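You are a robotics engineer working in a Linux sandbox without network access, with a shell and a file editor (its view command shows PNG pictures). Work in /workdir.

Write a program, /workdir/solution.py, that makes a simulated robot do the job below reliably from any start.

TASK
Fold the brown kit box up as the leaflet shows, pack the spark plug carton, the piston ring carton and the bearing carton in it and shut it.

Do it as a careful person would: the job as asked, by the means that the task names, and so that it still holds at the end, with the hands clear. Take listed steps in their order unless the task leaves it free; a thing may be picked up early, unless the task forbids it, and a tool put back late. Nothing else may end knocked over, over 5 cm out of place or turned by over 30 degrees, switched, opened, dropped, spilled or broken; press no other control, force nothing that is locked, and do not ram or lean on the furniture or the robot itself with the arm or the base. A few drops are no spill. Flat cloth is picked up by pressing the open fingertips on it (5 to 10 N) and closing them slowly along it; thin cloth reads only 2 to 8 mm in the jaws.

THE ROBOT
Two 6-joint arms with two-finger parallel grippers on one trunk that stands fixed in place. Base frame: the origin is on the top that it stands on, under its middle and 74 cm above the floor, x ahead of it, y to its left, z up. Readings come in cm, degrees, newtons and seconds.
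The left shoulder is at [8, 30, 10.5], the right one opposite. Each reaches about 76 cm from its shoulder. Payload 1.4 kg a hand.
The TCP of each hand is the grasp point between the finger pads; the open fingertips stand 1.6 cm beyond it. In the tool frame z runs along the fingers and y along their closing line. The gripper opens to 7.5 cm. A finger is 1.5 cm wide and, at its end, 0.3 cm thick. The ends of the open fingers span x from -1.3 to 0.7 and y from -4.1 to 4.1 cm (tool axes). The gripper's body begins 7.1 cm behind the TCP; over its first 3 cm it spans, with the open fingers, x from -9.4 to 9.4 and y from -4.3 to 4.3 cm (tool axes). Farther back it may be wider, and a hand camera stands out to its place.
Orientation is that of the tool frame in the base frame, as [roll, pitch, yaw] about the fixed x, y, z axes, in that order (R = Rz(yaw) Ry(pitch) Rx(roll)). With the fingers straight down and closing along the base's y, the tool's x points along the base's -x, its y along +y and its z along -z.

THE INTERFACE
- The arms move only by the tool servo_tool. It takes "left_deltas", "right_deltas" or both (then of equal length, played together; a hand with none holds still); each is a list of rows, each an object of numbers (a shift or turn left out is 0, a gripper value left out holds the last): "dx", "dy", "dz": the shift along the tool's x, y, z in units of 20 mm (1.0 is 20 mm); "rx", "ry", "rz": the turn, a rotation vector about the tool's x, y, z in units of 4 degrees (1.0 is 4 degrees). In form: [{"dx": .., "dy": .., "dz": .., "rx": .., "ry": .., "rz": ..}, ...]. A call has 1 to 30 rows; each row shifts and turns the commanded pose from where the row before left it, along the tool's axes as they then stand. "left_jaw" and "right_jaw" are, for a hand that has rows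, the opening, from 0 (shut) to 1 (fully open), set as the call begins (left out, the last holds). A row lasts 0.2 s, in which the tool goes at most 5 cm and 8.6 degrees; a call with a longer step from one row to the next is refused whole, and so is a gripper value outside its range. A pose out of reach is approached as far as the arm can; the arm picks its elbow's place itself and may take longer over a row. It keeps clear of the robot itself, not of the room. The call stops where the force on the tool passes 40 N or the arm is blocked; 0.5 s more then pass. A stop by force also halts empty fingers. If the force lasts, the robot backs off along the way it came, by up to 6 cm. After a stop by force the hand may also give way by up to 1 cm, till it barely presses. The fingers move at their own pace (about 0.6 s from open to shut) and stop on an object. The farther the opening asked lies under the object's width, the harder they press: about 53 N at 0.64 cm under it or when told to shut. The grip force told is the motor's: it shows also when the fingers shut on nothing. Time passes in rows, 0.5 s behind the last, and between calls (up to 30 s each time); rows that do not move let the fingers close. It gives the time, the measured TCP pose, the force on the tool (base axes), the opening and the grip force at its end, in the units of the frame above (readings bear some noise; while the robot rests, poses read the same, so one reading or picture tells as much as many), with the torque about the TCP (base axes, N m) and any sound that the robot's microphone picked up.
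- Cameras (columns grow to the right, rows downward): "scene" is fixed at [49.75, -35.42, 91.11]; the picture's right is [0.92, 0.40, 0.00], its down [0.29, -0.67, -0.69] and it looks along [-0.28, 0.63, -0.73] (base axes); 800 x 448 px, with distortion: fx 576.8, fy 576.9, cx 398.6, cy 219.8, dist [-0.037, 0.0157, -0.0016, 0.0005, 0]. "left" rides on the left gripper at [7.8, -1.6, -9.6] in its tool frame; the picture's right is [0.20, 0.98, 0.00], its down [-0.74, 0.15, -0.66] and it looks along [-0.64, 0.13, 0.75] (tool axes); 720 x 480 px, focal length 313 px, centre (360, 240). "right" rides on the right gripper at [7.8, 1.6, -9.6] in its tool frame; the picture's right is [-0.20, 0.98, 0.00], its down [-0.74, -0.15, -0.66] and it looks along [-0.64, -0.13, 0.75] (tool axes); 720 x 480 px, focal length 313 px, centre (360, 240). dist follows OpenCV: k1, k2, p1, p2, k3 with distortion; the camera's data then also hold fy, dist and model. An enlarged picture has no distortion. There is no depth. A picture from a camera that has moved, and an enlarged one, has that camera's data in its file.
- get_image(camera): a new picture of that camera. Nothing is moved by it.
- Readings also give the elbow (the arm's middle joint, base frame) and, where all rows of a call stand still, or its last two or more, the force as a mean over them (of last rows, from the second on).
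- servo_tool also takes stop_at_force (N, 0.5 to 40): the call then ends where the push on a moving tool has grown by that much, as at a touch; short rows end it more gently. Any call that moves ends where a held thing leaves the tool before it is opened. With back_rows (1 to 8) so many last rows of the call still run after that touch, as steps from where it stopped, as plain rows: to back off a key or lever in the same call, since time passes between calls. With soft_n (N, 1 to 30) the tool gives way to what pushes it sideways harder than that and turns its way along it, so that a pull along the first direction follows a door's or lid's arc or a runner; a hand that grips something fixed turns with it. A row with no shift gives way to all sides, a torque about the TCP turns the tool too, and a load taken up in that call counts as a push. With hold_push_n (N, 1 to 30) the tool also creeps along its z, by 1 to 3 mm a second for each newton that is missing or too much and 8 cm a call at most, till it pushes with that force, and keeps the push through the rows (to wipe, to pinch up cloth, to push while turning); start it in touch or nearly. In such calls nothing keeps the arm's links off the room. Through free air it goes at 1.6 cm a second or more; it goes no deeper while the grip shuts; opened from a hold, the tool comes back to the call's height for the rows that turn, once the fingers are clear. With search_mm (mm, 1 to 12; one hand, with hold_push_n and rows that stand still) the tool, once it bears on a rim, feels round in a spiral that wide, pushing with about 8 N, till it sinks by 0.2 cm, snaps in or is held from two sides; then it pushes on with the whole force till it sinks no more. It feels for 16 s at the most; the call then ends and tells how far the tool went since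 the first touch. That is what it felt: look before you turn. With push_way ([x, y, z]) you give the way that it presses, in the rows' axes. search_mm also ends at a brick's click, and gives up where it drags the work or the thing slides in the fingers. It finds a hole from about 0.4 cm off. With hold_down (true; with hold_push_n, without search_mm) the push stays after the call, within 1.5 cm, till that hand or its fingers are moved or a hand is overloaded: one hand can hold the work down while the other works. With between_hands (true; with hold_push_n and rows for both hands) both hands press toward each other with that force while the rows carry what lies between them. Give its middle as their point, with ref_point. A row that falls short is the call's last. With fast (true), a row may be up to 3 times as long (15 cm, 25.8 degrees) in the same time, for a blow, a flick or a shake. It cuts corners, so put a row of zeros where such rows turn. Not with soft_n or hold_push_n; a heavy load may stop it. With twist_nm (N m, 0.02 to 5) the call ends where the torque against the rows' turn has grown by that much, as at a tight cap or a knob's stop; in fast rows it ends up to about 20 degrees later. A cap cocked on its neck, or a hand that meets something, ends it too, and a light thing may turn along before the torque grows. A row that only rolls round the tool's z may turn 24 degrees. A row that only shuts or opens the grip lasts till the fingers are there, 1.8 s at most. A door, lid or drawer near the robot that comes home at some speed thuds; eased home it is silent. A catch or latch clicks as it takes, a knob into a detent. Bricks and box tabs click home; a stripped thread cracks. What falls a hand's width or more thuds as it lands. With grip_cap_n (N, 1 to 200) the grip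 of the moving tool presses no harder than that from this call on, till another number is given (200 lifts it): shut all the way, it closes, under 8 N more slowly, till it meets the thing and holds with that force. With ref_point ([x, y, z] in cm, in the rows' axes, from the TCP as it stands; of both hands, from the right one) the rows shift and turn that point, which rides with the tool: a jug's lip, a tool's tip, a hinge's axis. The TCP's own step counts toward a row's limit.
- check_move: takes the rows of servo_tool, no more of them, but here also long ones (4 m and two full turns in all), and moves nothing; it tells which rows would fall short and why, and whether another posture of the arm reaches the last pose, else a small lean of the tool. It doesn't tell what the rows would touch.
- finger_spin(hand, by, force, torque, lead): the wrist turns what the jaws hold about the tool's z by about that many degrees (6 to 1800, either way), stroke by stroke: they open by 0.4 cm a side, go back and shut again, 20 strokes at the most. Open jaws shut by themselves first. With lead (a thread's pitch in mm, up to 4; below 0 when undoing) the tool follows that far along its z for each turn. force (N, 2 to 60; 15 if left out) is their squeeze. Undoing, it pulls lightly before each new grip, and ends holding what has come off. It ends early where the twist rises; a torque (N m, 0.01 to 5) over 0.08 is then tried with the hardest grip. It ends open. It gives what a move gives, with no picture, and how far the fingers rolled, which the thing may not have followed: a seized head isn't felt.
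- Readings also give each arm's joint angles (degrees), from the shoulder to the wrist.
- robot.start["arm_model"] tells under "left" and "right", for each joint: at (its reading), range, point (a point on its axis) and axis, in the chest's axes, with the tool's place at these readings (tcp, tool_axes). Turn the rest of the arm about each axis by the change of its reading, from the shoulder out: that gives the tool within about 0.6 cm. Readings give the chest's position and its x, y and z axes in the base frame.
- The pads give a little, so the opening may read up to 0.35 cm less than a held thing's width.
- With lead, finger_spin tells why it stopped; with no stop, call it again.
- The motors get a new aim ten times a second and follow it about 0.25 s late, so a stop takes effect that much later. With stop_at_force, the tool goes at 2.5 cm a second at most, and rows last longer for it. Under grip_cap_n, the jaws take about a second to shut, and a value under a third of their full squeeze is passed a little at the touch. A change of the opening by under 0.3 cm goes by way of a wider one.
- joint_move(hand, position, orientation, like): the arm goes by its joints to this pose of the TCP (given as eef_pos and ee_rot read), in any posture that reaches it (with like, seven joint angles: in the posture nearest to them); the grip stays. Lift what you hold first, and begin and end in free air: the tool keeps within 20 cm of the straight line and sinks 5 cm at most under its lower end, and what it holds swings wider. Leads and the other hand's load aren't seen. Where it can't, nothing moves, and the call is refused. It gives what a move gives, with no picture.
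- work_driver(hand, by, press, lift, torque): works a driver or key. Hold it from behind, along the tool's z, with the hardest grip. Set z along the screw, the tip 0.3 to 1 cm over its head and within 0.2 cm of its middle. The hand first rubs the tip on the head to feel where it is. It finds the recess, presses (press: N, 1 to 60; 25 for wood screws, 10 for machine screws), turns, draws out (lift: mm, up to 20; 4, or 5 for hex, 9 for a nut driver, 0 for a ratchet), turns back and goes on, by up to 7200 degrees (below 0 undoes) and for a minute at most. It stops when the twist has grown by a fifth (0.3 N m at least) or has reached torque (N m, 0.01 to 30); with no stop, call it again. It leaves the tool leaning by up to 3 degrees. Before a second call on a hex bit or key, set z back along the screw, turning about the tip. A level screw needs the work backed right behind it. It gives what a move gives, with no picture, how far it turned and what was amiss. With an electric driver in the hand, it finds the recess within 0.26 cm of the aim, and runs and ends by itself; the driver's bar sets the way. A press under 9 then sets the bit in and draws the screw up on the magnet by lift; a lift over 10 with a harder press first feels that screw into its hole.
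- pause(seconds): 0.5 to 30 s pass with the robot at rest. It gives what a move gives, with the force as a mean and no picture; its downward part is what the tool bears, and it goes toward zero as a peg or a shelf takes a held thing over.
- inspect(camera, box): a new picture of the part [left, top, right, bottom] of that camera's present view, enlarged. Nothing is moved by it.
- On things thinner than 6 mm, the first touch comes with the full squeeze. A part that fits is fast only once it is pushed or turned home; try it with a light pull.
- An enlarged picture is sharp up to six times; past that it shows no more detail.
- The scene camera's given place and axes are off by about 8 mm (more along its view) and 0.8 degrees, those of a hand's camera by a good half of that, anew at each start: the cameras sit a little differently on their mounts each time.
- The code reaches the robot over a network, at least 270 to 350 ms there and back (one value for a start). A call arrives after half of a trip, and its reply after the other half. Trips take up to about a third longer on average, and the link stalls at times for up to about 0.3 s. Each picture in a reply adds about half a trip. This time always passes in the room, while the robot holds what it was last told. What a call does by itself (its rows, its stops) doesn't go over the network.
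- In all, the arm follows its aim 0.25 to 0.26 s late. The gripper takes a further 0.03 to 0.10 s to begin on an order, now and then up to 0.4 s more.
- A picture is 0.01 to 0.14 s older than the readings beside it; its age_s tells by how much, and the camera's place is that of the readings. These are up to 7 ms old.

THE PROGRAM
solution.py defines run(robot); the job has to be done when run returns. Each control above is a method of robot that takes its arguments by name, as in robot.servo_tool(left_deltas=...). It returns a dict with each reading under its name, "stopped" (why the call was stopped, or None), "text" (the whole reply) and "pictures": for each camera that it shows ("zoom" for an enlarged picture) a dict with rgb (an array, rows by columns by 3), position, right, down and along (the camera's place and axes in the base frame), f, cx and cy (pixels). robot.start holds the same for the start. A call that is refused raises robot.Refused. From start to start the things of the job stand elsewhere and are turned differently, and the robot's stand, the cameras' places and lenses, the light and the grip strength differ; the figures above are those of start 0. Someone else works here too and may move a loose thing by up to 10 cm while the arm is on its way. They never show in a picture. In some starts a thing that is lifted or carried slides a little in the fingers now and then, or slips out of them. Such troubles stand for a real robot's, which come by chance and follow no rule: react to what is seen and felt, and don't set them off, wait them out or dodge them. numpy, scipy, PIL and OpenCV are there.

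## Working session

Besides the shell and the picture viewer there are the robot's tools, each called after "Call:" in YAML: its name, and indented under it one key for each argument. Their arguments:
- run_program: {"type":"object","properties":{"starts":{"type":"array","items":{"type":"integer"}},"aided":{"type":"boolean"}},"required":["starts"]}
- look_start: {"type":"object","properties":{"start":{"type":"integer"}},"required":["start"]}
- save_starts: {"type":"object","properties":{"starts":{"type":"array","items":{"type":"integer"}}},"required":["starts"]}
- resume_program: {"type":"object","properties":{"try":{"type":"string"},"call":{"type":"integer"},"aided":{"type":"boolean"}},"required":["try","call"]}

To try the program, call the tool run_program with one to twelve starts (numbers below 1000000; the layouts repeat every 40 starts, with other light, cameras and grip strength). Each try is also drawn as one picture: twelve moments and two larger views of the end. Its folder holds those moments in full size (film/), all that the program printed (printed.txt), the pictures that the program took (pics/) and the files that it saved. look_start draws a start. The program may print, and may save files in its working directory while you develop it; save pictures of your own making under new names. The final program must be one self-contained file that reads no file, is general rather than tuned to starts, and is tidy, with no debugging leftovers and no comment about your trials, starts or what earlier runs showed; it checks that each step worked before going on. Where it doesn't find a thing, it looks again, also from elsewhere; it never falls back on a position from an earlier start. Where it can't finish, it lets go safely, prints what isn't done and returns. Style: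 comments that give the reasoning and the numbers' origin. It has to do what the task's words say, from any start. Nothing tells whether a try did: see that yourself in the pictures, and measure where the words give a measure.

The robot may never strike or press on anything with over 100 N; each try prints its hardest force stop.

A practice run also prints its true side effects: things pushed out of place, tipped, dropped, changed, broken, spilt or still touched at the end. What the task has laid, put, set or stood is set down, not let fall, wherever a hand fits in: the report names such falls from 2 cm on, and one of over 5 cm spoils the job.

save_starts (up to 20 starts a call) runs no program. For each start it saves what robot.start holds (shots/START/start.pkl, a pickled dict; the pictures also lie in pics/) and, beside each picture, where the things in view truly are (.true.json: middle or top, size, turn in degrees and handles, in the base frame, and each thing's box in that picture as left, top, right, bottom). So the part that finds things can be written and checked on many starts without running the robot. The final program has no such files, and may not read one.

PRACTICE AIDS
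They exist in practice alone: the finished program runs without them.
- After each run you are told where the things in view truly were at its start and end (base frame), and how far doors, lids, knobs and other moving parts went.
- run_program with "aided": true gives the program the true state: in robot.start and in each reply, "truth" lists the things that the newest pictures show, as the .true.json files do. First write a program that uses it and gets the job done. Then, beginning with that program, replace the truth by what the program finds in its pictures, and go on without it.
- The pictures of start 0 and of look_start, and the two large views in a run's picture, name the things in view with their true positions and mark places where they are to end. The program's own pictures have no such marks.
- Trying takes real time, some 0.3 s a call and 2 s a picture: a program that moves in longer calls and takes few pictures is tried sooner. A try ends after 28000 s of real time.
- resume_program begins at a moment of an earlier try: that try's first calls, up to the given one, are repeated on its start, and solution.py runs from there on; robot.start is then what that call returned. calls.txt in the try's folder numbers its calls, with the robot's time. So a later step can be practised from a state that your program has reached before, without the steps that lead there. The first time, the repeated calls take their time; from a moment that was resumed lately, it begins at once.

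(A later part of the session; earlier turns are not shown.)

```bash
cd /workdir; for n in 2 4 14 32 35; do echo == $n; tail -n 25 runs/056_start$n/out.txt | cut -c1-260; done
```

```text
== 2
451 look r90/188 [28.6,0.6,170.9] d[0.2,-0.1,-0.4] llw=17(18)
451 > pinch_up llw right -1 0 -0.5 room 3.9
463 look r82/143 [27.6,0.6,170.7] d[-0.1,-0.2,0.4] llw=30(29)
463 move box to [26,10,156]
471 to [26,10,156]
473 look l91/423 [26.7,10.7,156.3] d[0.2,0.3,-0]
473 > crease_over llw right -1 20 0 room 3.7
486 look r85/354 [26.5,10.4,156.4] d[0.2,-0,0] llw=64(64)
486 move box to [32,10,156]
495 to [32,10,156]
497 look l82/364 [32,9.9,156.9] d[-0,0,-0.4]
497 > crease_over llw right -1 20 0 room 3.1
509 look r93/367 [31.6,10.1,157.2] d[0.1,-0,-0.1] llw=92(93)
509 > pinch_up rlw right 1 0 0 room 2.8
521 look r93/353 [31.6,10.3,158.7] d[0.1,0.1,-0.7] rlw=23(24)
521 move box to [34,10,-180]
530 to [34,10,180]
532 look l87/454 [35.1,9.1,179.1] d[0.3,0,-0.2]
532 > crease_over rlw right 1 0 0 room 2.9
546 look r95/384 [35.7,8.7,178.4] d[0.3,-0.1,-0.9] rlw=62(64)
546 move box to [32,10,164]
555 to [32,10,164]
557 look l76/390 [32.4,9.9,165.4] d[0,-0.8,0.1] rbe=100(93)
TROUBLE there is no room for the arms
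END clock 1490 iw=94 wt=85 lfe=90 fw=90 ls=91 rfe=90 rs=92 rlw=64 lbe=94 bw=0 lid=-0 lf=21 rbe=93 llw=93
== 4
574 move box to [32,8,156]
582 to [32,8,156]
584 look l71/381 [32.3,7.6,155.9] d[-0.1,-0.1,-0.4] rbe=93(88)
584 > pinch_up rlw right 1 0 0 room 3.6
599 look r93/385? r83/356 [32.2,7.7,155.8] d[0.1,-0.1,-0.4] rlw=2(1)
599 > pinch_up rlw right 1 0 -0.5 room 3.6
613 look r91/379? r82/359 [32.1,7.7,155.9] d[0,-0.1,-0.4] rlw=2(1)
613 > pinch_up rlw right 1 0 0.5 room 3.5
627 look r92/383? r83/356 [31.9,7.8,156] d[-0,-0.1,-0.3] rlw=0(2)
627 > pinch_up rlw right 1 10 0 room 3.6
  ! 632 ['stopped in row 4 (right hand): the force on the tool passed its limit at 40 N (the readings are from after the stop); the commanded pose is now the measured one']
Backing off: stopped in row 4 (right hand): the force on the tool passed its limit at 40 N (the readings are from after the stop); the commanded pose is now the measured one
637 look r94/397? r83/360 [31.6,7.8,155.6] d[0,-0.1,-0.7] rlw=0(1)
637 > pinch_up rlw right 1 10 -0.5 room 3.4
649 look r93/393 [31.3,7.8,156.6] d[0.1,-0,-0.7] rlw=22(27)
649 move box to [34,10,-180]
658 to [34,10,180]
660 look l75/429 [34.8,8.8,178.9] d[-0.1,-0.2,-0.4]
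660 > crease_over rlw right 1 0 0 room 3.2
676 look r96/396 [35.7,8.4,178.3] d[0.1,-0,-0] rlw=64(64)
676 move box to [32,10,164]
685 to [32,10,164]
687 look l69/400 [32.3,10.6,165.1] d[0,-0.1,-0.2]
TROUBLE there is no room for the arms
END clock 1821 iw=94 wt=85 fw=90 rfe=90 lfe=90 rs=91 ls=90 bw=-0 rbe=88 lbe=99 rlw=63 lid=-0 llw=94 lf=23
== 14
472 look l98/185 [30.8,-2.5,6.1] d[0.1,0.1,-0.4] lf=21(22)
472 > pinch_up rlw left 1 0 0 room 2.7
484 look l98/210 [29.9,-2.6,6.7] d[0.1,0.1,0.2] rlw=21(22)
484 move box to [28,-8,28]
492 to [28,-8,28]
494 look r79/405 [28.6,-7.1,28.2] d[0.1,1.1,0.7] lbe=98(92) rbe=103(97)
494 > crease_over rlw left 1 -20 0 room 2.9
509 look l97/387 [29.7,-8.1,28.2] d[-0,-0,-0.3] rlw=63(65)
509 move box to [30,-10,20]
518 to [30,-10,20]
520 look r97/412 [30.8,-9.5,21.2] d[0.3,0,-0.3]
520 > crease_over rlw left 1 -20 0 room 3.0
532 look l95/381 [30.7,-9.6,20.9] d[-0,0,-0.5] rlw=92(93)
532 > pinch_up llw left -1 0 0 room 2.6
544 look l100/363 [30.7,-9.9,19.6] d[-0.2,-0.1,0.1] llw=22(23)
544 move box to [30,-10,-12]
553 to [30,-10,-12]
555 look r81/430 [31.2,-8.7,-10.6] d[-0,0.2,-0.1]
555 > crease_over llw left -1 12 0 room 2.8
570 look l88/400 [32.5,-8.8,-9.3] d[0.1,0,0.2] llw=62(63)
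570 move box to [26,-8,-20]
579 to [26,-8,-20]
581 look r87/472 [26.7,-8,-19.5] d[0.3,0,0.1]
TROUBLE there is no room for the arms
END clock 1646 rfe=90 rs=90 wt=82 fw=90 iw=97 rbe=97 bw=0 rlw=93 lfe=90 ls=92 lbe=91 lid=-0 lf=21 llw=62
== 32
326 move box to [30,0,172]
334 to [30,0,-188]
336 look l94/435 [30.1,0.9,-187.6] d[0.1,0.1,0.2]
336 > crease_top  left 1 -20 0 room 2.6
353 look l91/304??? l93/266??? l95/329??? [30.3,0.6,-187.6] d[0.1,0.3,0.2] fw=35(34) wt=61(54) iw=11(18)
353 > set_wall ls right -1 35 0 room 5.0
363 look r90/327 [29.8,0.5,-188.7] d[-0,0.2,0.1] wt=61(54) iw=11(18) ls=88(90)
363 > set_wall rs left -1 0 0 room 3.2
374 look l91/334 [30.5,0.2,-188.4] d[0.2,0.1,0.4] wt=61(54) iw=11(18) rs=90(90)
374 > roll_front  left 1 -10 room 3.7
398 look l94/352?? l87/314?? l81/254?? [30.3,0.1,-188.7] d[0.1,0.1,0.1] fw=90(90) wt=81(70) iw=94(107) lfe=95(90)
398 > press_top  left -1 0 0 room 3.4
411 look l92/394?? l95/462?? l91/385?? [30.4,0,-188.8] d[0.1,0,0.1] fw=90(90) wt=76(70) iw=99(106) lfe=96(90)
411 > press_top  left -1 0 0 room 3.4
424 look l87/465?? l91/392?? l91/442?? [30.4,-0.1,-188.7] d[0.1,-0,0.1] fw=88(90) wt=86(70) iw=92(106) lfe=98(90)
424 > press_top  left -1 0 0 room 3.4
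437 look l85/461?? l94/463?? l88/394?? [30.4,-0,-188.8] d[0.2,-0,-0] fw=90(90) wt=80(70) iw=95(106) lfe=100(90)
437 > press_top  left -1 0 0 room 3.4
450 look l91/395?? l94/489?? l87/393?? [30.4,-0,-188.9] d[0.2,0,-0] fw=90(90) wt=79(70) iw=97(105) lfe=100(90)
450 > press_top  left -1 0 0 room 3.4
463 look l89/422?? l90/389?? l91/442?? [30.4,-0.1,-188.7] d[0.1,-0,0.1] fw=88(90) wt=85(71) iw=91(104) lfe=100(90)
463 > press_top  left -1 0 0 room 3.4
476 look l86/459?? l95/467?? l89/390?? [30.4,-0,-188.9] d[0.2,0,-0.1] fw=90(89) wt=78(71) iw=96(103) lfe=100(90)
TROUBLE the inner wall's tabs do not click into their slots
END clock 1331 ls=90 lbe=96 lfe=90 bw=-0 fw=89 wt=71 llw=0 iw=103 lid=-0 rs=90 rbe=92 rfe=90 rlw=0 lf=0
== 35
393 move box to [30,-2,4]
401 to [30,-2,-356]
403 look l91/290 [30.2,-2.4,-355.8] d[-0.1,-0,-0.4]
403 > crease_top  right -1 20 -2 room 2.8
422 look r91/303?? r93/414?? r82/326?? [30.2,-2.3,-355.8] d[-0.1,-0,-0.4] fw=34(34) wt=59(55) iw=13(18)
422 > set_wall rs left 1 -35 0 room 3.0
432 look l90/271 [29.8,-2.4,-355.2] d[-0.2,-0.2,-0.7] iw=12(18) rs=89(90)
432 > set_wall ls right 1 0 0 room 3.4
443 look r88/364 [30.5,-2,-355.2] d[0.1,0.2,0.3] wt=60(55) ls=90(89)
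443 > roll_front  right -1 10 room 3.7
468 look r90/422?? r86/366?? r85/332?? [30.3,-2.1,-354.9] d[-0.1,-0.1,-0.5] fw=90(90) wt=64(70) iw=96(109)
468 > press_top  right -1 0 0 room 3.7
481 look r82/475?? r77/401?? r87/454?? [30.3,-2.1,-355] d[-0.1,-0,-0.5] fw=95(90) wt=55(70) iw=131(108) rs=85(90) rfe=95(90)
481 > press_top  right -1 0 -3 room 4.1
494 look r81/454?? r84/429?? r88/402?? [30.3,-2.1,-355] d[-0.1,-0,-0.6] fw=90(90) wt=63(70) iw=95(108) rfe=96(90)
494 > press_top  right -1 0 -3 room 4.1
507 look r75/402?? r80/402?? r79/379?? [30.3,-2.1,-355] d[-0.1,-0,-0.6] fw=99(90) wt=47(70) iw=33(108) lfe=98(90) rfe=99(90) WRONG
507 > press_top  right -1 0 3 room 3.2
520 look r81/472?? r84/434?? r84/402?? [30.2,-2.1,-355.1] d[-0.2,-0.1,-0.7] fw=89(90) wt=63(70) iw=95(107) lfe=97(90) rfe=97(90)
520 > press_top  right -1 0 3 room 3.3
532 look r81/463?? r92/366?? r87/402?? [30.2,-2.1,-355.1] d[-0.2,-0.1,-0.6] fw=90(90) wt=63(70) iw=95(107) lfe=97(90) rfe=96(90)
532 > press_top  right -1 10 0 room 5.4
545 look r77/473?? r83/432?? r85/403?? [30.2,-2.2,-355.1] d[-0.2,0,-0.7] fw=90(90) wt=63(70) iw=95(107) lfe=97(90) rfe=96(90)
TROUBLE the inner wall's tabs do not click into their slots
END clock 1512 llw=0 lbe=91 ls=90 lid=-0 bw=-0 lf=0 lfe=90 rlw=1 rbe=97 rs=90 fw=90 wt=70 iw=107 rfe=90
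```

```bash
cd /workdir; wc src/*; cat src/f_job.py
```

```text
   252   1694  10749 src/a_arm.py
   140    803   6360 src/b_box.py
   179   1162   9024 src/c_rig.py
   469   3297  26894 src/d_sight.py
   128   1134   9302 src/dev.py
   387   2754  20265 src/e_fold.py
   475   2976  25614 src/f_job.py
    15     40    422 src/g_run.py
  2045  13860 108630 total


# ---------------------------------------------------------------- the job

FLIPS = (1, -1)
ORIGIN = (0, 0, 0)
SIDES, WINGS = ("left side", "right side"), ("left lid wing", "right lid wing")
# A script, the ways to put the hands to the box for it, and the angles that it should leave.
Task = namedtuple("Task", "script ways outcome")
AMPLE = 3.5  # room that still suffices when the box comes to lie 2 cm or 5 degrees off
# The pole and the arms' feet; only flat card passes under them.
POSTS = vec((0, 0), *choices([5], (-36, -30, -24, 24, 30, 36)))
# Where each carton goes on the box's floor, and the heading along which the jaws close there. All keep
# 1 cm or more from one another and from where the lid's wings and flap come down.
BERTHS = {"spark plug carton": (0, 3.6, 90), "piston ring carton": (-3.4, -1.4, 0), "bearing carton": (3.5, -1.1, 0)}


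def frames_of(places):
    x, y, yaw = np.reshape(places, (-1, 3)).T
    return np.array([[cos(yaw), -sin(yaw), 0 * x, x], [sin(yaw), cos(yaw), 0 * x, y],
                     [0 * x, 0 * x, 1 + 0 * x, 0 * x], [0 * x, 0 * x, 0 * x, 1 + 0 * x]]).transpose(2, 0, 1)


def is_near(place, goal, distance, turn):
    return np.hypot(*(goal - place)[:2]) < distance and abs(wrap(goal[2] - place[2])) < turn


def holds(tilts, spots):
    """The ways to put a hand to a thing, the plainest first."""
    return [(hand, flip, tilt, spot) for tilt, spot, hand, flip in choices(tilts, spots, HANDS, FLIPS)]


def facing(tilts, *more):
    """The ways for a hand to work on the end of the box that faces its arm, the camera and the fingers pointing outward."""
    return [(hand, SIDE[hand], -tilt * SIDE[hand], *rest) for tilt, *rest, hand in choices(tilts, *more, HANDS)]


def roomiest(script, ways, frame=np.eye(4), *card):
    """The first way to play a script that has ample room, else the one with the most; and that room."""
    best = (ways[0], -np.inf)
    for way in ways:
        if (room := script_room(script(*way), [frame], *card)[0]) > best[1]:
            best = (way, room)
        if room > 2.5:
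            break
    return best


def slide_way(thing, goal, turn, low, high):
    """Places that lead a thing to goal, drawn in where it would reach beyond the least or the greatest x and y."""
    shift = (goal - thing.place)[:2]
    way = thing.place + np.linspace(0, 1, 3 + int(np.hypot(*shift) / 4 + abs(turn) / 10))[:, None] * (*shift, turn)
    reach = frames_of(way)[:, :2, :3] @ np.vstack(thing.at(ORIGIN).pieces()).T
    way[1:-1, :2] = np.clip(way[:, :2], low - reach.min(2), high - reach.max(2))[1:-1]
    return way


def tray_way(tray, goal):
    return slide_way(tray, goal, wrap(goal[2] - tray.place[2]), (12, -99), (FAR_LIMIT, 99))


def drag_ways(box, places):
    """A pressed panel resists being turned, the less the farther it slides meanwhile. So the best spots
    for the fingertips are those with the longest way; they must also be clear of edges that stand up."""
    spots = vec(*choices((-8.5, 8.5), (-7, 0, 7)), *choices((-7, 7), [20]), *choices([0], (-12, 0, 10, 17, 24)))
    spots = spots[np.linalg.norm(spots[:, None] - box.standing()[:, :2], axis=2).min(1, initial=99) > 9.5]
    tracks = frames_of(places)[:, :2] @ np.insert(spots, [2, 2], (0, 1), 1).T
    lengths = np.linalg.norm(np.diff(tracks[:8], axis=0), axis=1).sum(0)
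    order = [index for index in np.argsort(-lengths) if lengths[index] > 0.4 * lengths.max()]
    return [way for spot in spots[order] for way in holds((0, 15, -15), [tuple(spot)])]


def attempts(count, complaint):
    yield from range(count)
    raise Trouble(complaint)


def edge_spots(name):
    """Where along its crease a panel has a straight edge for the fingers, clear of the inner wall's tabs."""
    reach = 0.5 if "wing" in name else 1.8 if name == "inner wall" else 3
    return 0, -reach, reach


def pinching(name):
    return Task(partial(pinch_up, name=name), holds((0, -10, 10), edge_spots(name)), {name: 24})


def creasing(name, top, rest):
    """A side that is folded far over bends its ears back against the bench."""
    ears = {ear: -18 for ear in FOLDS if PANELS[ear][0] == name and top > 135}
    ways = holds((0, -12, 12, -20, 20), edge_spots(name))
    return Task(partial(crease_over, name=name, top=top), ways, {name: rest, **ears})


class Job:
    def __init__(self, arms, eyes):
        self.arms, self.eyes = arms, eyes
        self.box = self.tray = self.tray_home = self.cartons = self.tray_hand = None
        self.wary, self.failures = True, Counter()

    # ------------------------------------------------------------ looking and acting

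    def look(self, *outcomes, places=()):
        """Finds the box after a step that should have left it with one of these sets of angles, or at one of these places."""
        guesses = [*map(self.box.folded, outcomes), *map(self.box.at, places), self.box]
        self.keep_above(guesses)
        self.box = self.eyes.find_box(guesses, outcomes[0] if outcomes else ())
        self.keep_above([self.box])

    def keep_above(self, boxes):
        self.arms.safe_height = max(9, *(box.edge_points()[:, 2].max() + 2.5 for box in boxes))

    def check_unmoved(self, hand):
        """Someone may have moved the box while the hand was on its way. After an alarm it is looked for
        with care, so the next check is left out."""
        self.wary = not self.wary or self.eyes.glance(hand, self.box) is not None
        if not self.wary:
            raise Trouble("the box is no longer where it was")

    def play(self, steps, frame=np.eye(4), away=HANDS, check=False):
        """Plays steps in a frame; the hands that are away travel there first. Tells whether all went through."""
        arms, away, leader = self.arms, set(away), steps[0].hand
        aims = [postures(step.aims, [frame], step.hand)[0] if step.aims else [] for step in steps]
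        try:
            if away:
                own = np.vstack([q for step, q in zip(steps, aims) if step.hand == leader and step.aims])
                gap = arms_gap({leader: own, OTHER[leader]: arms.posture(OTHER[leader])}).min()
                if gap < 5 or arms.route(leader, tool_pose(own[0], leader))[1] < 1:
                    arms.park(OTHER[leader])
            for step, q in zip(steps, aims):
                hand = step.hand
                way = [tool_pose(each, hand) for each in q]
                if hand in away:
                    away.remove(hand)
                    arms.travel(hand, way[0], step.jaw)
                    if check and hand == leader:
                        self.check_unmoved(hand)
                arms.move(hand, way, step.jaw, step.grip, step.step, still=step.still)
                if step.exact:
                    arms.settle(hand)
        except Trouble as trouble:
            print("Backing off:", trouble)
            arms.back_off()
            return False
        return True

    def untried(self, ways, purpose):
        """The ways that have failed least at this."""
        least = min(self.failures[way, purpose] for way in ways)
        return [way for way in ways if self.failures[way, purpose] == least]

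    def work(self, task, *other_outcomes):
        """Does a task in the best of its ways, and looks at what came of it."""
        purpose = tuple(task.outcome.items())
        way = self.make_room(task._replace(ways=self.untried(task.ways, purpose)))
        played = self.play(task.script(self.box.at(ORIGIN), *way), self.box.frame, check=True)
        self.look(task.outcome, *other_outcomes)
        short = any(self.box.angles[name] < 0.75 * angle for name, angle in task.outcome.items() if angle > 20)
        self.failures[way, purpose] += self.wary and (short or not played)

    def slide(self, script, ways, places, check=True):
        """Slides a thing through as many of these places as one hold lasts. Gives where it may have got to."""
        ways = self.untried(ways, "slide")
        for count in np.unique(np.geomspace(2, len(places), 8).round().astype(int))[::-1]:
            sliding = partial(script, frames=frames_of(places[:count]))
            way, room = roomiest(sliding, ways)
            if room > 1.5:
                break
        if self.play(sliding(*way), check=check):
            return places[[count - 1]]
        self.failures[way, "slide"] += 1
        return places[[count // 2, count - 1]]

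    # ------------------------------------------------------------ making room

    def clear_at(self, box, places, margin, slack=0):
        """Whether the box would lie clear of the robot and the leaflet at each place, and by margin of the tray."""
        outline = box.at(ORIGIN).edge_points()[::6]
        points = np.einsum("fij,nj->fni", frames_of(places)[:, :3], np.insert(outline, 3, 1, 1))
        at_post = (np.linalg.norm(points[:, :, None, :2] - POSTS, axis=3).min(2) < 7 - min(slack, 2)) & (outline[:, 2] > 0.7)
        return ~((self.tray.distance(points) < margin) | at_post | (points[..., 0] > FAR_LIMIT + min(slack, 1))).any(1)

    def box_way(self, goal, turn):
        side = SIDE[self.tray_hand]
        near, far = sorted((side * (min(side * self.tray.pieces()[0][:, 1]) - 2.5), -99 * side))
        return slide_way(self.box, goal, turn, (-8, near), (FAR_LIMIT - 0.1, far))

    def way_to(self, goal):
        """The better of the two ways round to goal, after the count of its places that are not clear."""
        turn = wrap(goal[2] - self.box.place[2])
        turns = [turn] + [turn - np.copysign(360, turn)] * int(abs(turn) > 120)
        ways = [self.box_way(goal, turn) for turn in turns]
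        return min(((np.sum(~self.clear_at(self.box, way, 1)[2:]), way) for way in ways), key=first)

    def move_box(self, goal):
        """Slides the box by a side that stands, or else under the fingertips, for as long as it comes nearer."""
        for attempt in range(8):
            before, box, places = self.box.place, self.box.at(ORIGIN), self.way_to(goal)[1]
            if walls := [name for name in SIDES if box.angles[name] > 50]:
                ends = self.slide(partial(slide_box, box), holds((0, 20, -20), walls), places)
            else:
                ends = self.slide(drag, drag_ways(box, places), places)
            self.look(places=ends)
            if is_near(self.box.place, goal, 3, 7) or len(ends) == 1 and is_near(self.box.place, before, 0.7, 2):
                return

    def move_tray(self, goal):
        for attempt in range(6):
            if is_near(self.tray.place, goal, 2, 8):
                return
            tray = self.tray
            cartons = np.vstack([carton.pieces(7)[0] for carton in self.cartons.values()])
            ways = holds((0, 12, -12), choices((6.3, -6.3), (0, -7, 7), [0]) + choices([0], (12.3, -12.3), [90]))
            rooms = [finger_room(slide_tray(*way, [tray.frame] * 2)[1].aims[0].pose, 3.2, cartons) for way in ways]
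            ways = [way for way, room in zip(ways, rooms) if room >= min(0.6, np.median(rooms))]
            end = self.slide(slide_tray, ways, tray_way(tray, goal), check=False)[0]
            self.tray = self.eyes.find_block(tray.at(end))
            for name, carton in self.cartons.items():
                if tray.distance(carton.frame[:3, 3]) < 0:
                    self.cartons[name] = carton.at(place_of(self.tray.frame @ np.linalg.inv(tray.frame) @ carton.frame))
        if not is_near(self.tray.place, goal, 4, 20):
            raise Trouble("the tray does not go where it should")

    def rooms_at(self, box, task, places):
        """The room that the best way to do a task has, with the box at each of these places."""
        rooms = np.zeros(len(places))
        for way in task.ways:
            short = rooms < AMPLE
            room = script_room(task.script(box, *way), frames_of(places[short]), box.standing(task.outcome))
            rooms[short] = np.maximum(rooms[short], room)
        return rooms

    def station(self, tasks, around):
        """The place for the box that gives the arms most room for one task after another, and lies nearest."""
        boxes = list(itertools.accumulate((task.outcome for task in tasks), Box.folded, initial=self.box.at(ORIGIN)))
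        places = vec(*choices(range(16, 35, 2), range(-24, 25, 2), range(-180, 180, 8)))
        costs = np.hypot(*(places - around).T[:2]) / 40 + abs(wrap(places[:, 2] - around[2])) / 120
        best = (-np.inf, self.box.place)
        for near in np.array_split(np.argsort(costs), 20):
            if best[0] > AMPLE - costs[near[0]]:
                break
            near = near[np.all([self.clear_at(box, places[near], 4.5) for box in boxes], 0)]
            worth = AMPLE - costs[near]
            for box, task in zip(boxes, tasks):
                near, worth = near[worth > best[0]], worth[worth > best[0]]
                worth = np.minimum(worth, self.rooms_at(box, task, places[near]) - costs[near])
            for index in np.argsort(-worth)[:4]:
                best = max(best, (worth[index] - self.way_to(places[near[index]])[0] / 2, places[near[index]]), key=first)
        return best[1]

    def make_room(self, task):
        """The best way to do a task, after moving the box to where the arms have room for it."""
        for attempt in range(6):
            box = self.box.at(ORIGIN)
            way, room = roomiest(partial(task.script, box), task.ways, self.box.frame, box.standing(task.outcome))
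            if room > 1.5 / (1 + attempt) and self.clear_at(box, [self.box.place], 3.5 / (1 + attempt), attempt)[0]:
                return way
            if not is_near(self.box.place, goal := self.station([task], self.box.place), 1.2, 2.5):
                self.move_box(goal)
        raise Trouble("there is no room for the arms")

    # ------------------------------------------------------------ the steps

    def clear_bench(self):
        """The hands can work together only in the middle, so the tray is slid aside for the while,
        crosswise before one arm. That arm gets the box's front, which is the shorter end."""
        self.box, self.tray, self.cartons = self.eyes.find_all()
        self.tray_hand = "left" if self.tray.place[1] > self.box.place[1] else "right"
        side, yaw = SIDE[self.tray_hand], self.tray.place[2]
        if min(self.tray.pieces()[0][:, 1] * side) < 23:
            self.tray_home = self.tray.place
            self.move_tray(vec(29.5, 31 * side, yaw + wrap(90 - yaw, 180)))
            self.look()
        first_side = self.far_first(SIDES)[0]
        self.move_box(self.station([pinching(first_side), creasing(first_side, 112, 62)], vec(22, 0, self.box.place[2])))
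        self.box = self.eyes.find_box([self.box], count=8)

    def lift_edge(self, name):
        for attempt in attempts(6, f"the {name} does not come off the bench"):
            if self.box.angles[name] + (name == "inner wall") * self.box.angles["wall top"] > 19 - max(0, 2 * attempt - 2):
                return
            self.work(pinching(name))

    def fold_panel(self, name, top, rest):
        """One hold cannot turn from under a flat panel to far beyond upright, so a first fold goes to 112 degrees only."""
        for attempt in attempts(6, f"the {name} does not stay up"):
            self.lift_edge(name)
            if self.box.angles[name] < 45:
                self.work(creasing(name, 112, 62))
            if self.box.angles[name] >= 45 and top > 112:
                self.work(creasing(name, top, rest))
            if self.box.angles[name] > rest - 5 - 2 * attempt:
                return

    def far_first(self, names):
        """The arms have most room at the side of the box that is turned away from them."""
        return sorted(names, key=lambda name: -self.box.crease(name)[0, 3])

    def set_side(self, name, least, most):
        """A crease rests anywhere within some 10 degrees, and springs back by 3 from where it is led."""
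        now = self.box.angles[name]
        if not least <= now <= most:
            angle = most + 1 if now < least else most - 5
            self.work(Task(partial(set_wall, name=name, angle=angle), holds((0, 20, -20, 35, -35), [0]), {name: most - 2}))

    def raise_sides(self):
        for side in self.far_first(SIDES):
            self.fold_panel(side, 155, 89)
            # The inner wall's edge can be pinched up only while there is little in the hand's way.
            self.lift_edge("inner wall")

    def fold_ear(self, name, top):
        side, ways = PANELS[name][0], choices(HANDS, FLIPS, (20, 35, 50))
        for attempt in attempts(5, f"the {name} does not stay in"):
            self.set_side(side, 76, 86)
            self.work(Task(partial(wipe_ear, name=name, top=top), ways, {side: 82, name: 92}))
            if self.box.angles[name] > 87 - 3 * attempt:
                return
            top += 3 * (self.box.angles[name] > 70)

    def fold_ears(self):
        for (end, top), side in choices((("back", 146), ("front", 144)), HANDS):
            self.fold_ear(f"{side} {end} ear", top)

    def lock_front(self):
        ways = facing((10, 0, 20))
        led, creased, sprung, locked = (dict(zip(FRONT, angles)) for angles in ((45, 5, 18), (25, 62, 12), (52, 63, 30), (89.5, 84, 95)))
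        for attempt in attempts(9, "the inner wall's tabs do not click into their slots"):
            self.arms.heard = ""
            if self.box.angles["front wall"] > 80:
                self.work(Task(press_top, holds((0, 10, -10), (0, -3, 3)), locked), sprung)
            elif self.box.angles["wall top"] + self.box.angles["inner wall"] > 55:
                for name in self.far_first(SIDES):
                    self.set_side(name, 88, 93)
                self.work(Task(roll_front, ways, locked), sprung)
            elif self.box.angles["front wall"] > 30:
                self.work(Task(crease_top, holds((0, 10, -10, 20, -20), (0, -2, 2)), creased))
            else:
                self.lift_edge("inner wall")
                self.work(Task(lead_front, ways, led))
            if "click" in self.arms.heard and self.box.angles["front wall"] > 80:
                self.eyes.locked = {**locked, **dict.fromkeys((*SIDES, "left front ear", "right front ear"), 90.3)}
                self.box = self.box.folded(self.eyes.locked)
                return

    def plan_transfer(self, name):
        """A hand, its holds at the carton and at the berth, and the carton's width between the jaws."""
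        carton, berth = self.cartons[name], self.box.frame @ planar(*BERTHS[name])
        edges = self.box.edge_points()
        around = np.vstack([edges[edges[:, 2] > 1]] + [self.cartons[other].pieces(7)[0] for other in BERTHS if other != name])
        plans = []
        for hand, flip, tilt, axis, turn in choices(HANDS, FLIPS, (0, 15, -15, 30, -30), (0, 1), (0, 180)):
            width = carton.size[axis]
            ends = [Hold(carton.frame @ planar(0, 0, 90 * axis), flip, tilt), Hold(berth @ planar(0, 0, turn), flip, tilt)]
            if width < OPEN - 1.5:
                room = script_room(take(hand, ends[0], OPEN) + lay(hand, ends[1], OPEN), [np.eye(4)])[0]
                fingers = [min(1, finger_room(hold.at(0, 0, 0.5).pose, width + wider, around)) for hold, wider in zip(ends, (2, 1))]
                plans.append((min(room, 1.5) + min(room, 4) / 8 + sum(fingers) - abs(tilt) / 100, hand, *ends, width))
        return max(plans, key=first)[1:]

    def transfer(self, name):
        """Takes a carton to its berth. Tells whether it was still in the jaws when they laid it down."""
        arms, carton = self.arms, self.cartons[name]
        hand, source, berth, width = self.plan_transfer(name)
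        # From just above it the camera sees the carton best, and whether it is still there.
        found = self.play(take(hand, source, OPEN)[:1]) and spot([self.eyes.picture(hand)], carton, 3, 0.3)
        if not found:
            return False
        source.frame = found.frame @ np.linalg.inv(carton.frame) @ source.frame
        if not self.play(take(hand, source, width + 2.2)[1:], away=()) or arms.opening(hand) < 1.2:
            return False
        opening = arms.opening(hand) + 1.1
        self.play([Step(hand, [berth.at(0, 0, arms.safe_height)])])
        self.wary = not self.wary or self.eyes.glance(hand, self.box) is not None
        if arms.opening(hand) < 1.2:
            return False
        if not self.wary:
            self.play(lay(hand, source, opening))
            return False
        self.cartons[name] = found.at(place_of(berth.frame @ np.linalg.inv(source.frame) @ found.frame))
        steps = lay(hand, berth, opening)
        held = self.play(steps[:2], away=()) and arms.opening(hand) > 1.2
        return self.play(steps[2:], away=()) and held

    def is_packed(self, carton):
        """The wings come down 8.4 cm from the middle, the flap 5.6 cm before it, and the back ears stand 6.4 behind."""
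        x, y, _ = apply(np.linalg.inv(self.box.frame), carton.pieces()[0]).T
        return max(abs(x)) < 7.8 and min(y) > -5.1 and max(y) < 5.8

    def pack(self, name):
        laid = False
        for attempt in range(9):
            self.cartons[name] = self.eyes.find_block(self.cartons[name])
            if laid and self.is_packed(self.cartons[name]):
                return
            self.look()
            laid = self.transfer(name)
        if not self.is_packed(self.eyes.find_block(self.cartons[name])):
            raise Trouble("it does not come to lie in the box")

    def fold_lid_edges(self):
        """The wings must rest at over 90 degrees to pass inside the sides. The flap is folded less, since it is its
        spring against the front wall that keeps the lid shut; it is lifted first, while no wing is in the way."""
        self.lift_edge("lid flap")
        for name in self.far_first(WINGS):
            self.fold_panel(name, 158, 93)
        self.fold_panel("lid flap", 112, 52)
        self.check_wings()
        self.lift_back()

    def lift_back(self, level=0):
        """Level is the height of what lies on the box's floor where the other hand holds it down."""
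        for attempt in attempts(5, "the back wall does not come off the bench"):
            if self.box.crease("lid flap")[2, 3] > 3.2 - attempt / 4:
                return
            self.work(Task(partial(crease_back, level=level), facing((35, 20), FLIPS, (25, 15)), LAID))

    def check_wings(self):
        for name in WINGS:
            self.look({name: self.box.angles[name]})
            if self.box.angles[name] < 80:
                self.fold_panel(name, 158, 93)
            if self.box.angles[name] < 90:
                self.work(Task(partial(set_wall, name=name, angle=115), holds((0, 20, -20, 35, -35), [0]), {name: 92}))

    def swing_lid(self):
        """Raises the lid and, if it is then seen where it should be, closes it. A wing that
        lands on a side stops the lid at 41 degrees, and the box slides 3 cm instead."""
        way = self.make_room(Task(shut_lid, self.untried(facing((20, 35), (0, 20, -20)), "shut"), RAISED))
        self.failures[way, "shut"] += 1
        if self.play(raise_lid(self.box.at(ORIGIN), *way), self.box.frame, check=True):
            raised = self.box.folded(RAISED)
            blocked = raised.folded({"lid": 41}).at(place_of(raised.frame @ planar(0, -3, 0)))
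            self.box = self.eyes.glance(OTHER[way[0]], raised, blocked, self.box) or raised
            if self.box.angles["back wall"] > 70:
                free = self.box.angles["lid"] > 50
                self.play(close_lid(self.box.at(ORIGIN), *way[:3]) if free else lower_lid(*way[:3]), self.box.frame, away=())

    def shut(self):
        shut, *sprung = (dict(zip(BACK, angles)) for angles in ((88, 95, 85), (85, 64, 70), (45, 20, 65), (45, 42, 45), (5, 20, 60)))
        self.look({name: self.box.angles[name] for name in BACK})
        for attempt in attempts(6, "the lid does not stay shut"):
            if self.box.angles["back wall"] + self.box.angles["lid"] > 162:  # the flap's edge is inside
                self.work(Task(press_lid, choices(HANDS, FLIPS, (0, 20, -20)), shut))
            else:
                if attempt > 1:
                    self.check_wings()
                self.lift_back(level=CARTONS["spark plug carton"].size[2])
                self.swing_lid()
                self.look(shut, *sprung)
            if self.box.angles["back wall"] + self.box.angles["lid"] > 176:
                return

    def return_tray(self):
        if self.tray_home is None:
            return
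        self.tray = self.eyes.find_block(self.tray)
        way = [self.tray.at(place) for place in tray_way(self.tray, self.tray_home)]
        for attempt in range(4):
            places = self.box.place - np.arange(0, 50, 2)[:, None] * Y * SIDE[self.tray_hand]
            gaps = vec(*(min(tray.distance(self.box.at(place).edge_points()).min() for tray in way) for place in places))
            if gaps[0] > 3:
                break
            self.look(places=self.slide(shove, choices(HANDS, FLIPS), places[:np.argmax(gaps > 5) + 1]))
        self.move_tray(self.tray_home)

    def steps(self):
        return [("find the things and make room", self.clear_bench),
                ("raise the sides", self.raise_sides),
                ("fold the ears in", self.fold_ears),
                ("roll the front wall over and lock it", self.lock_front),
                ("fold the lid's wings and flap", self.fold_lid_edges),
                *((f"pack the {name}", partial(self.pack, name)) for name in BERTHS),
                ("shut the lid", self.shut),
                ("put the tray back", self.return_tray)]
```

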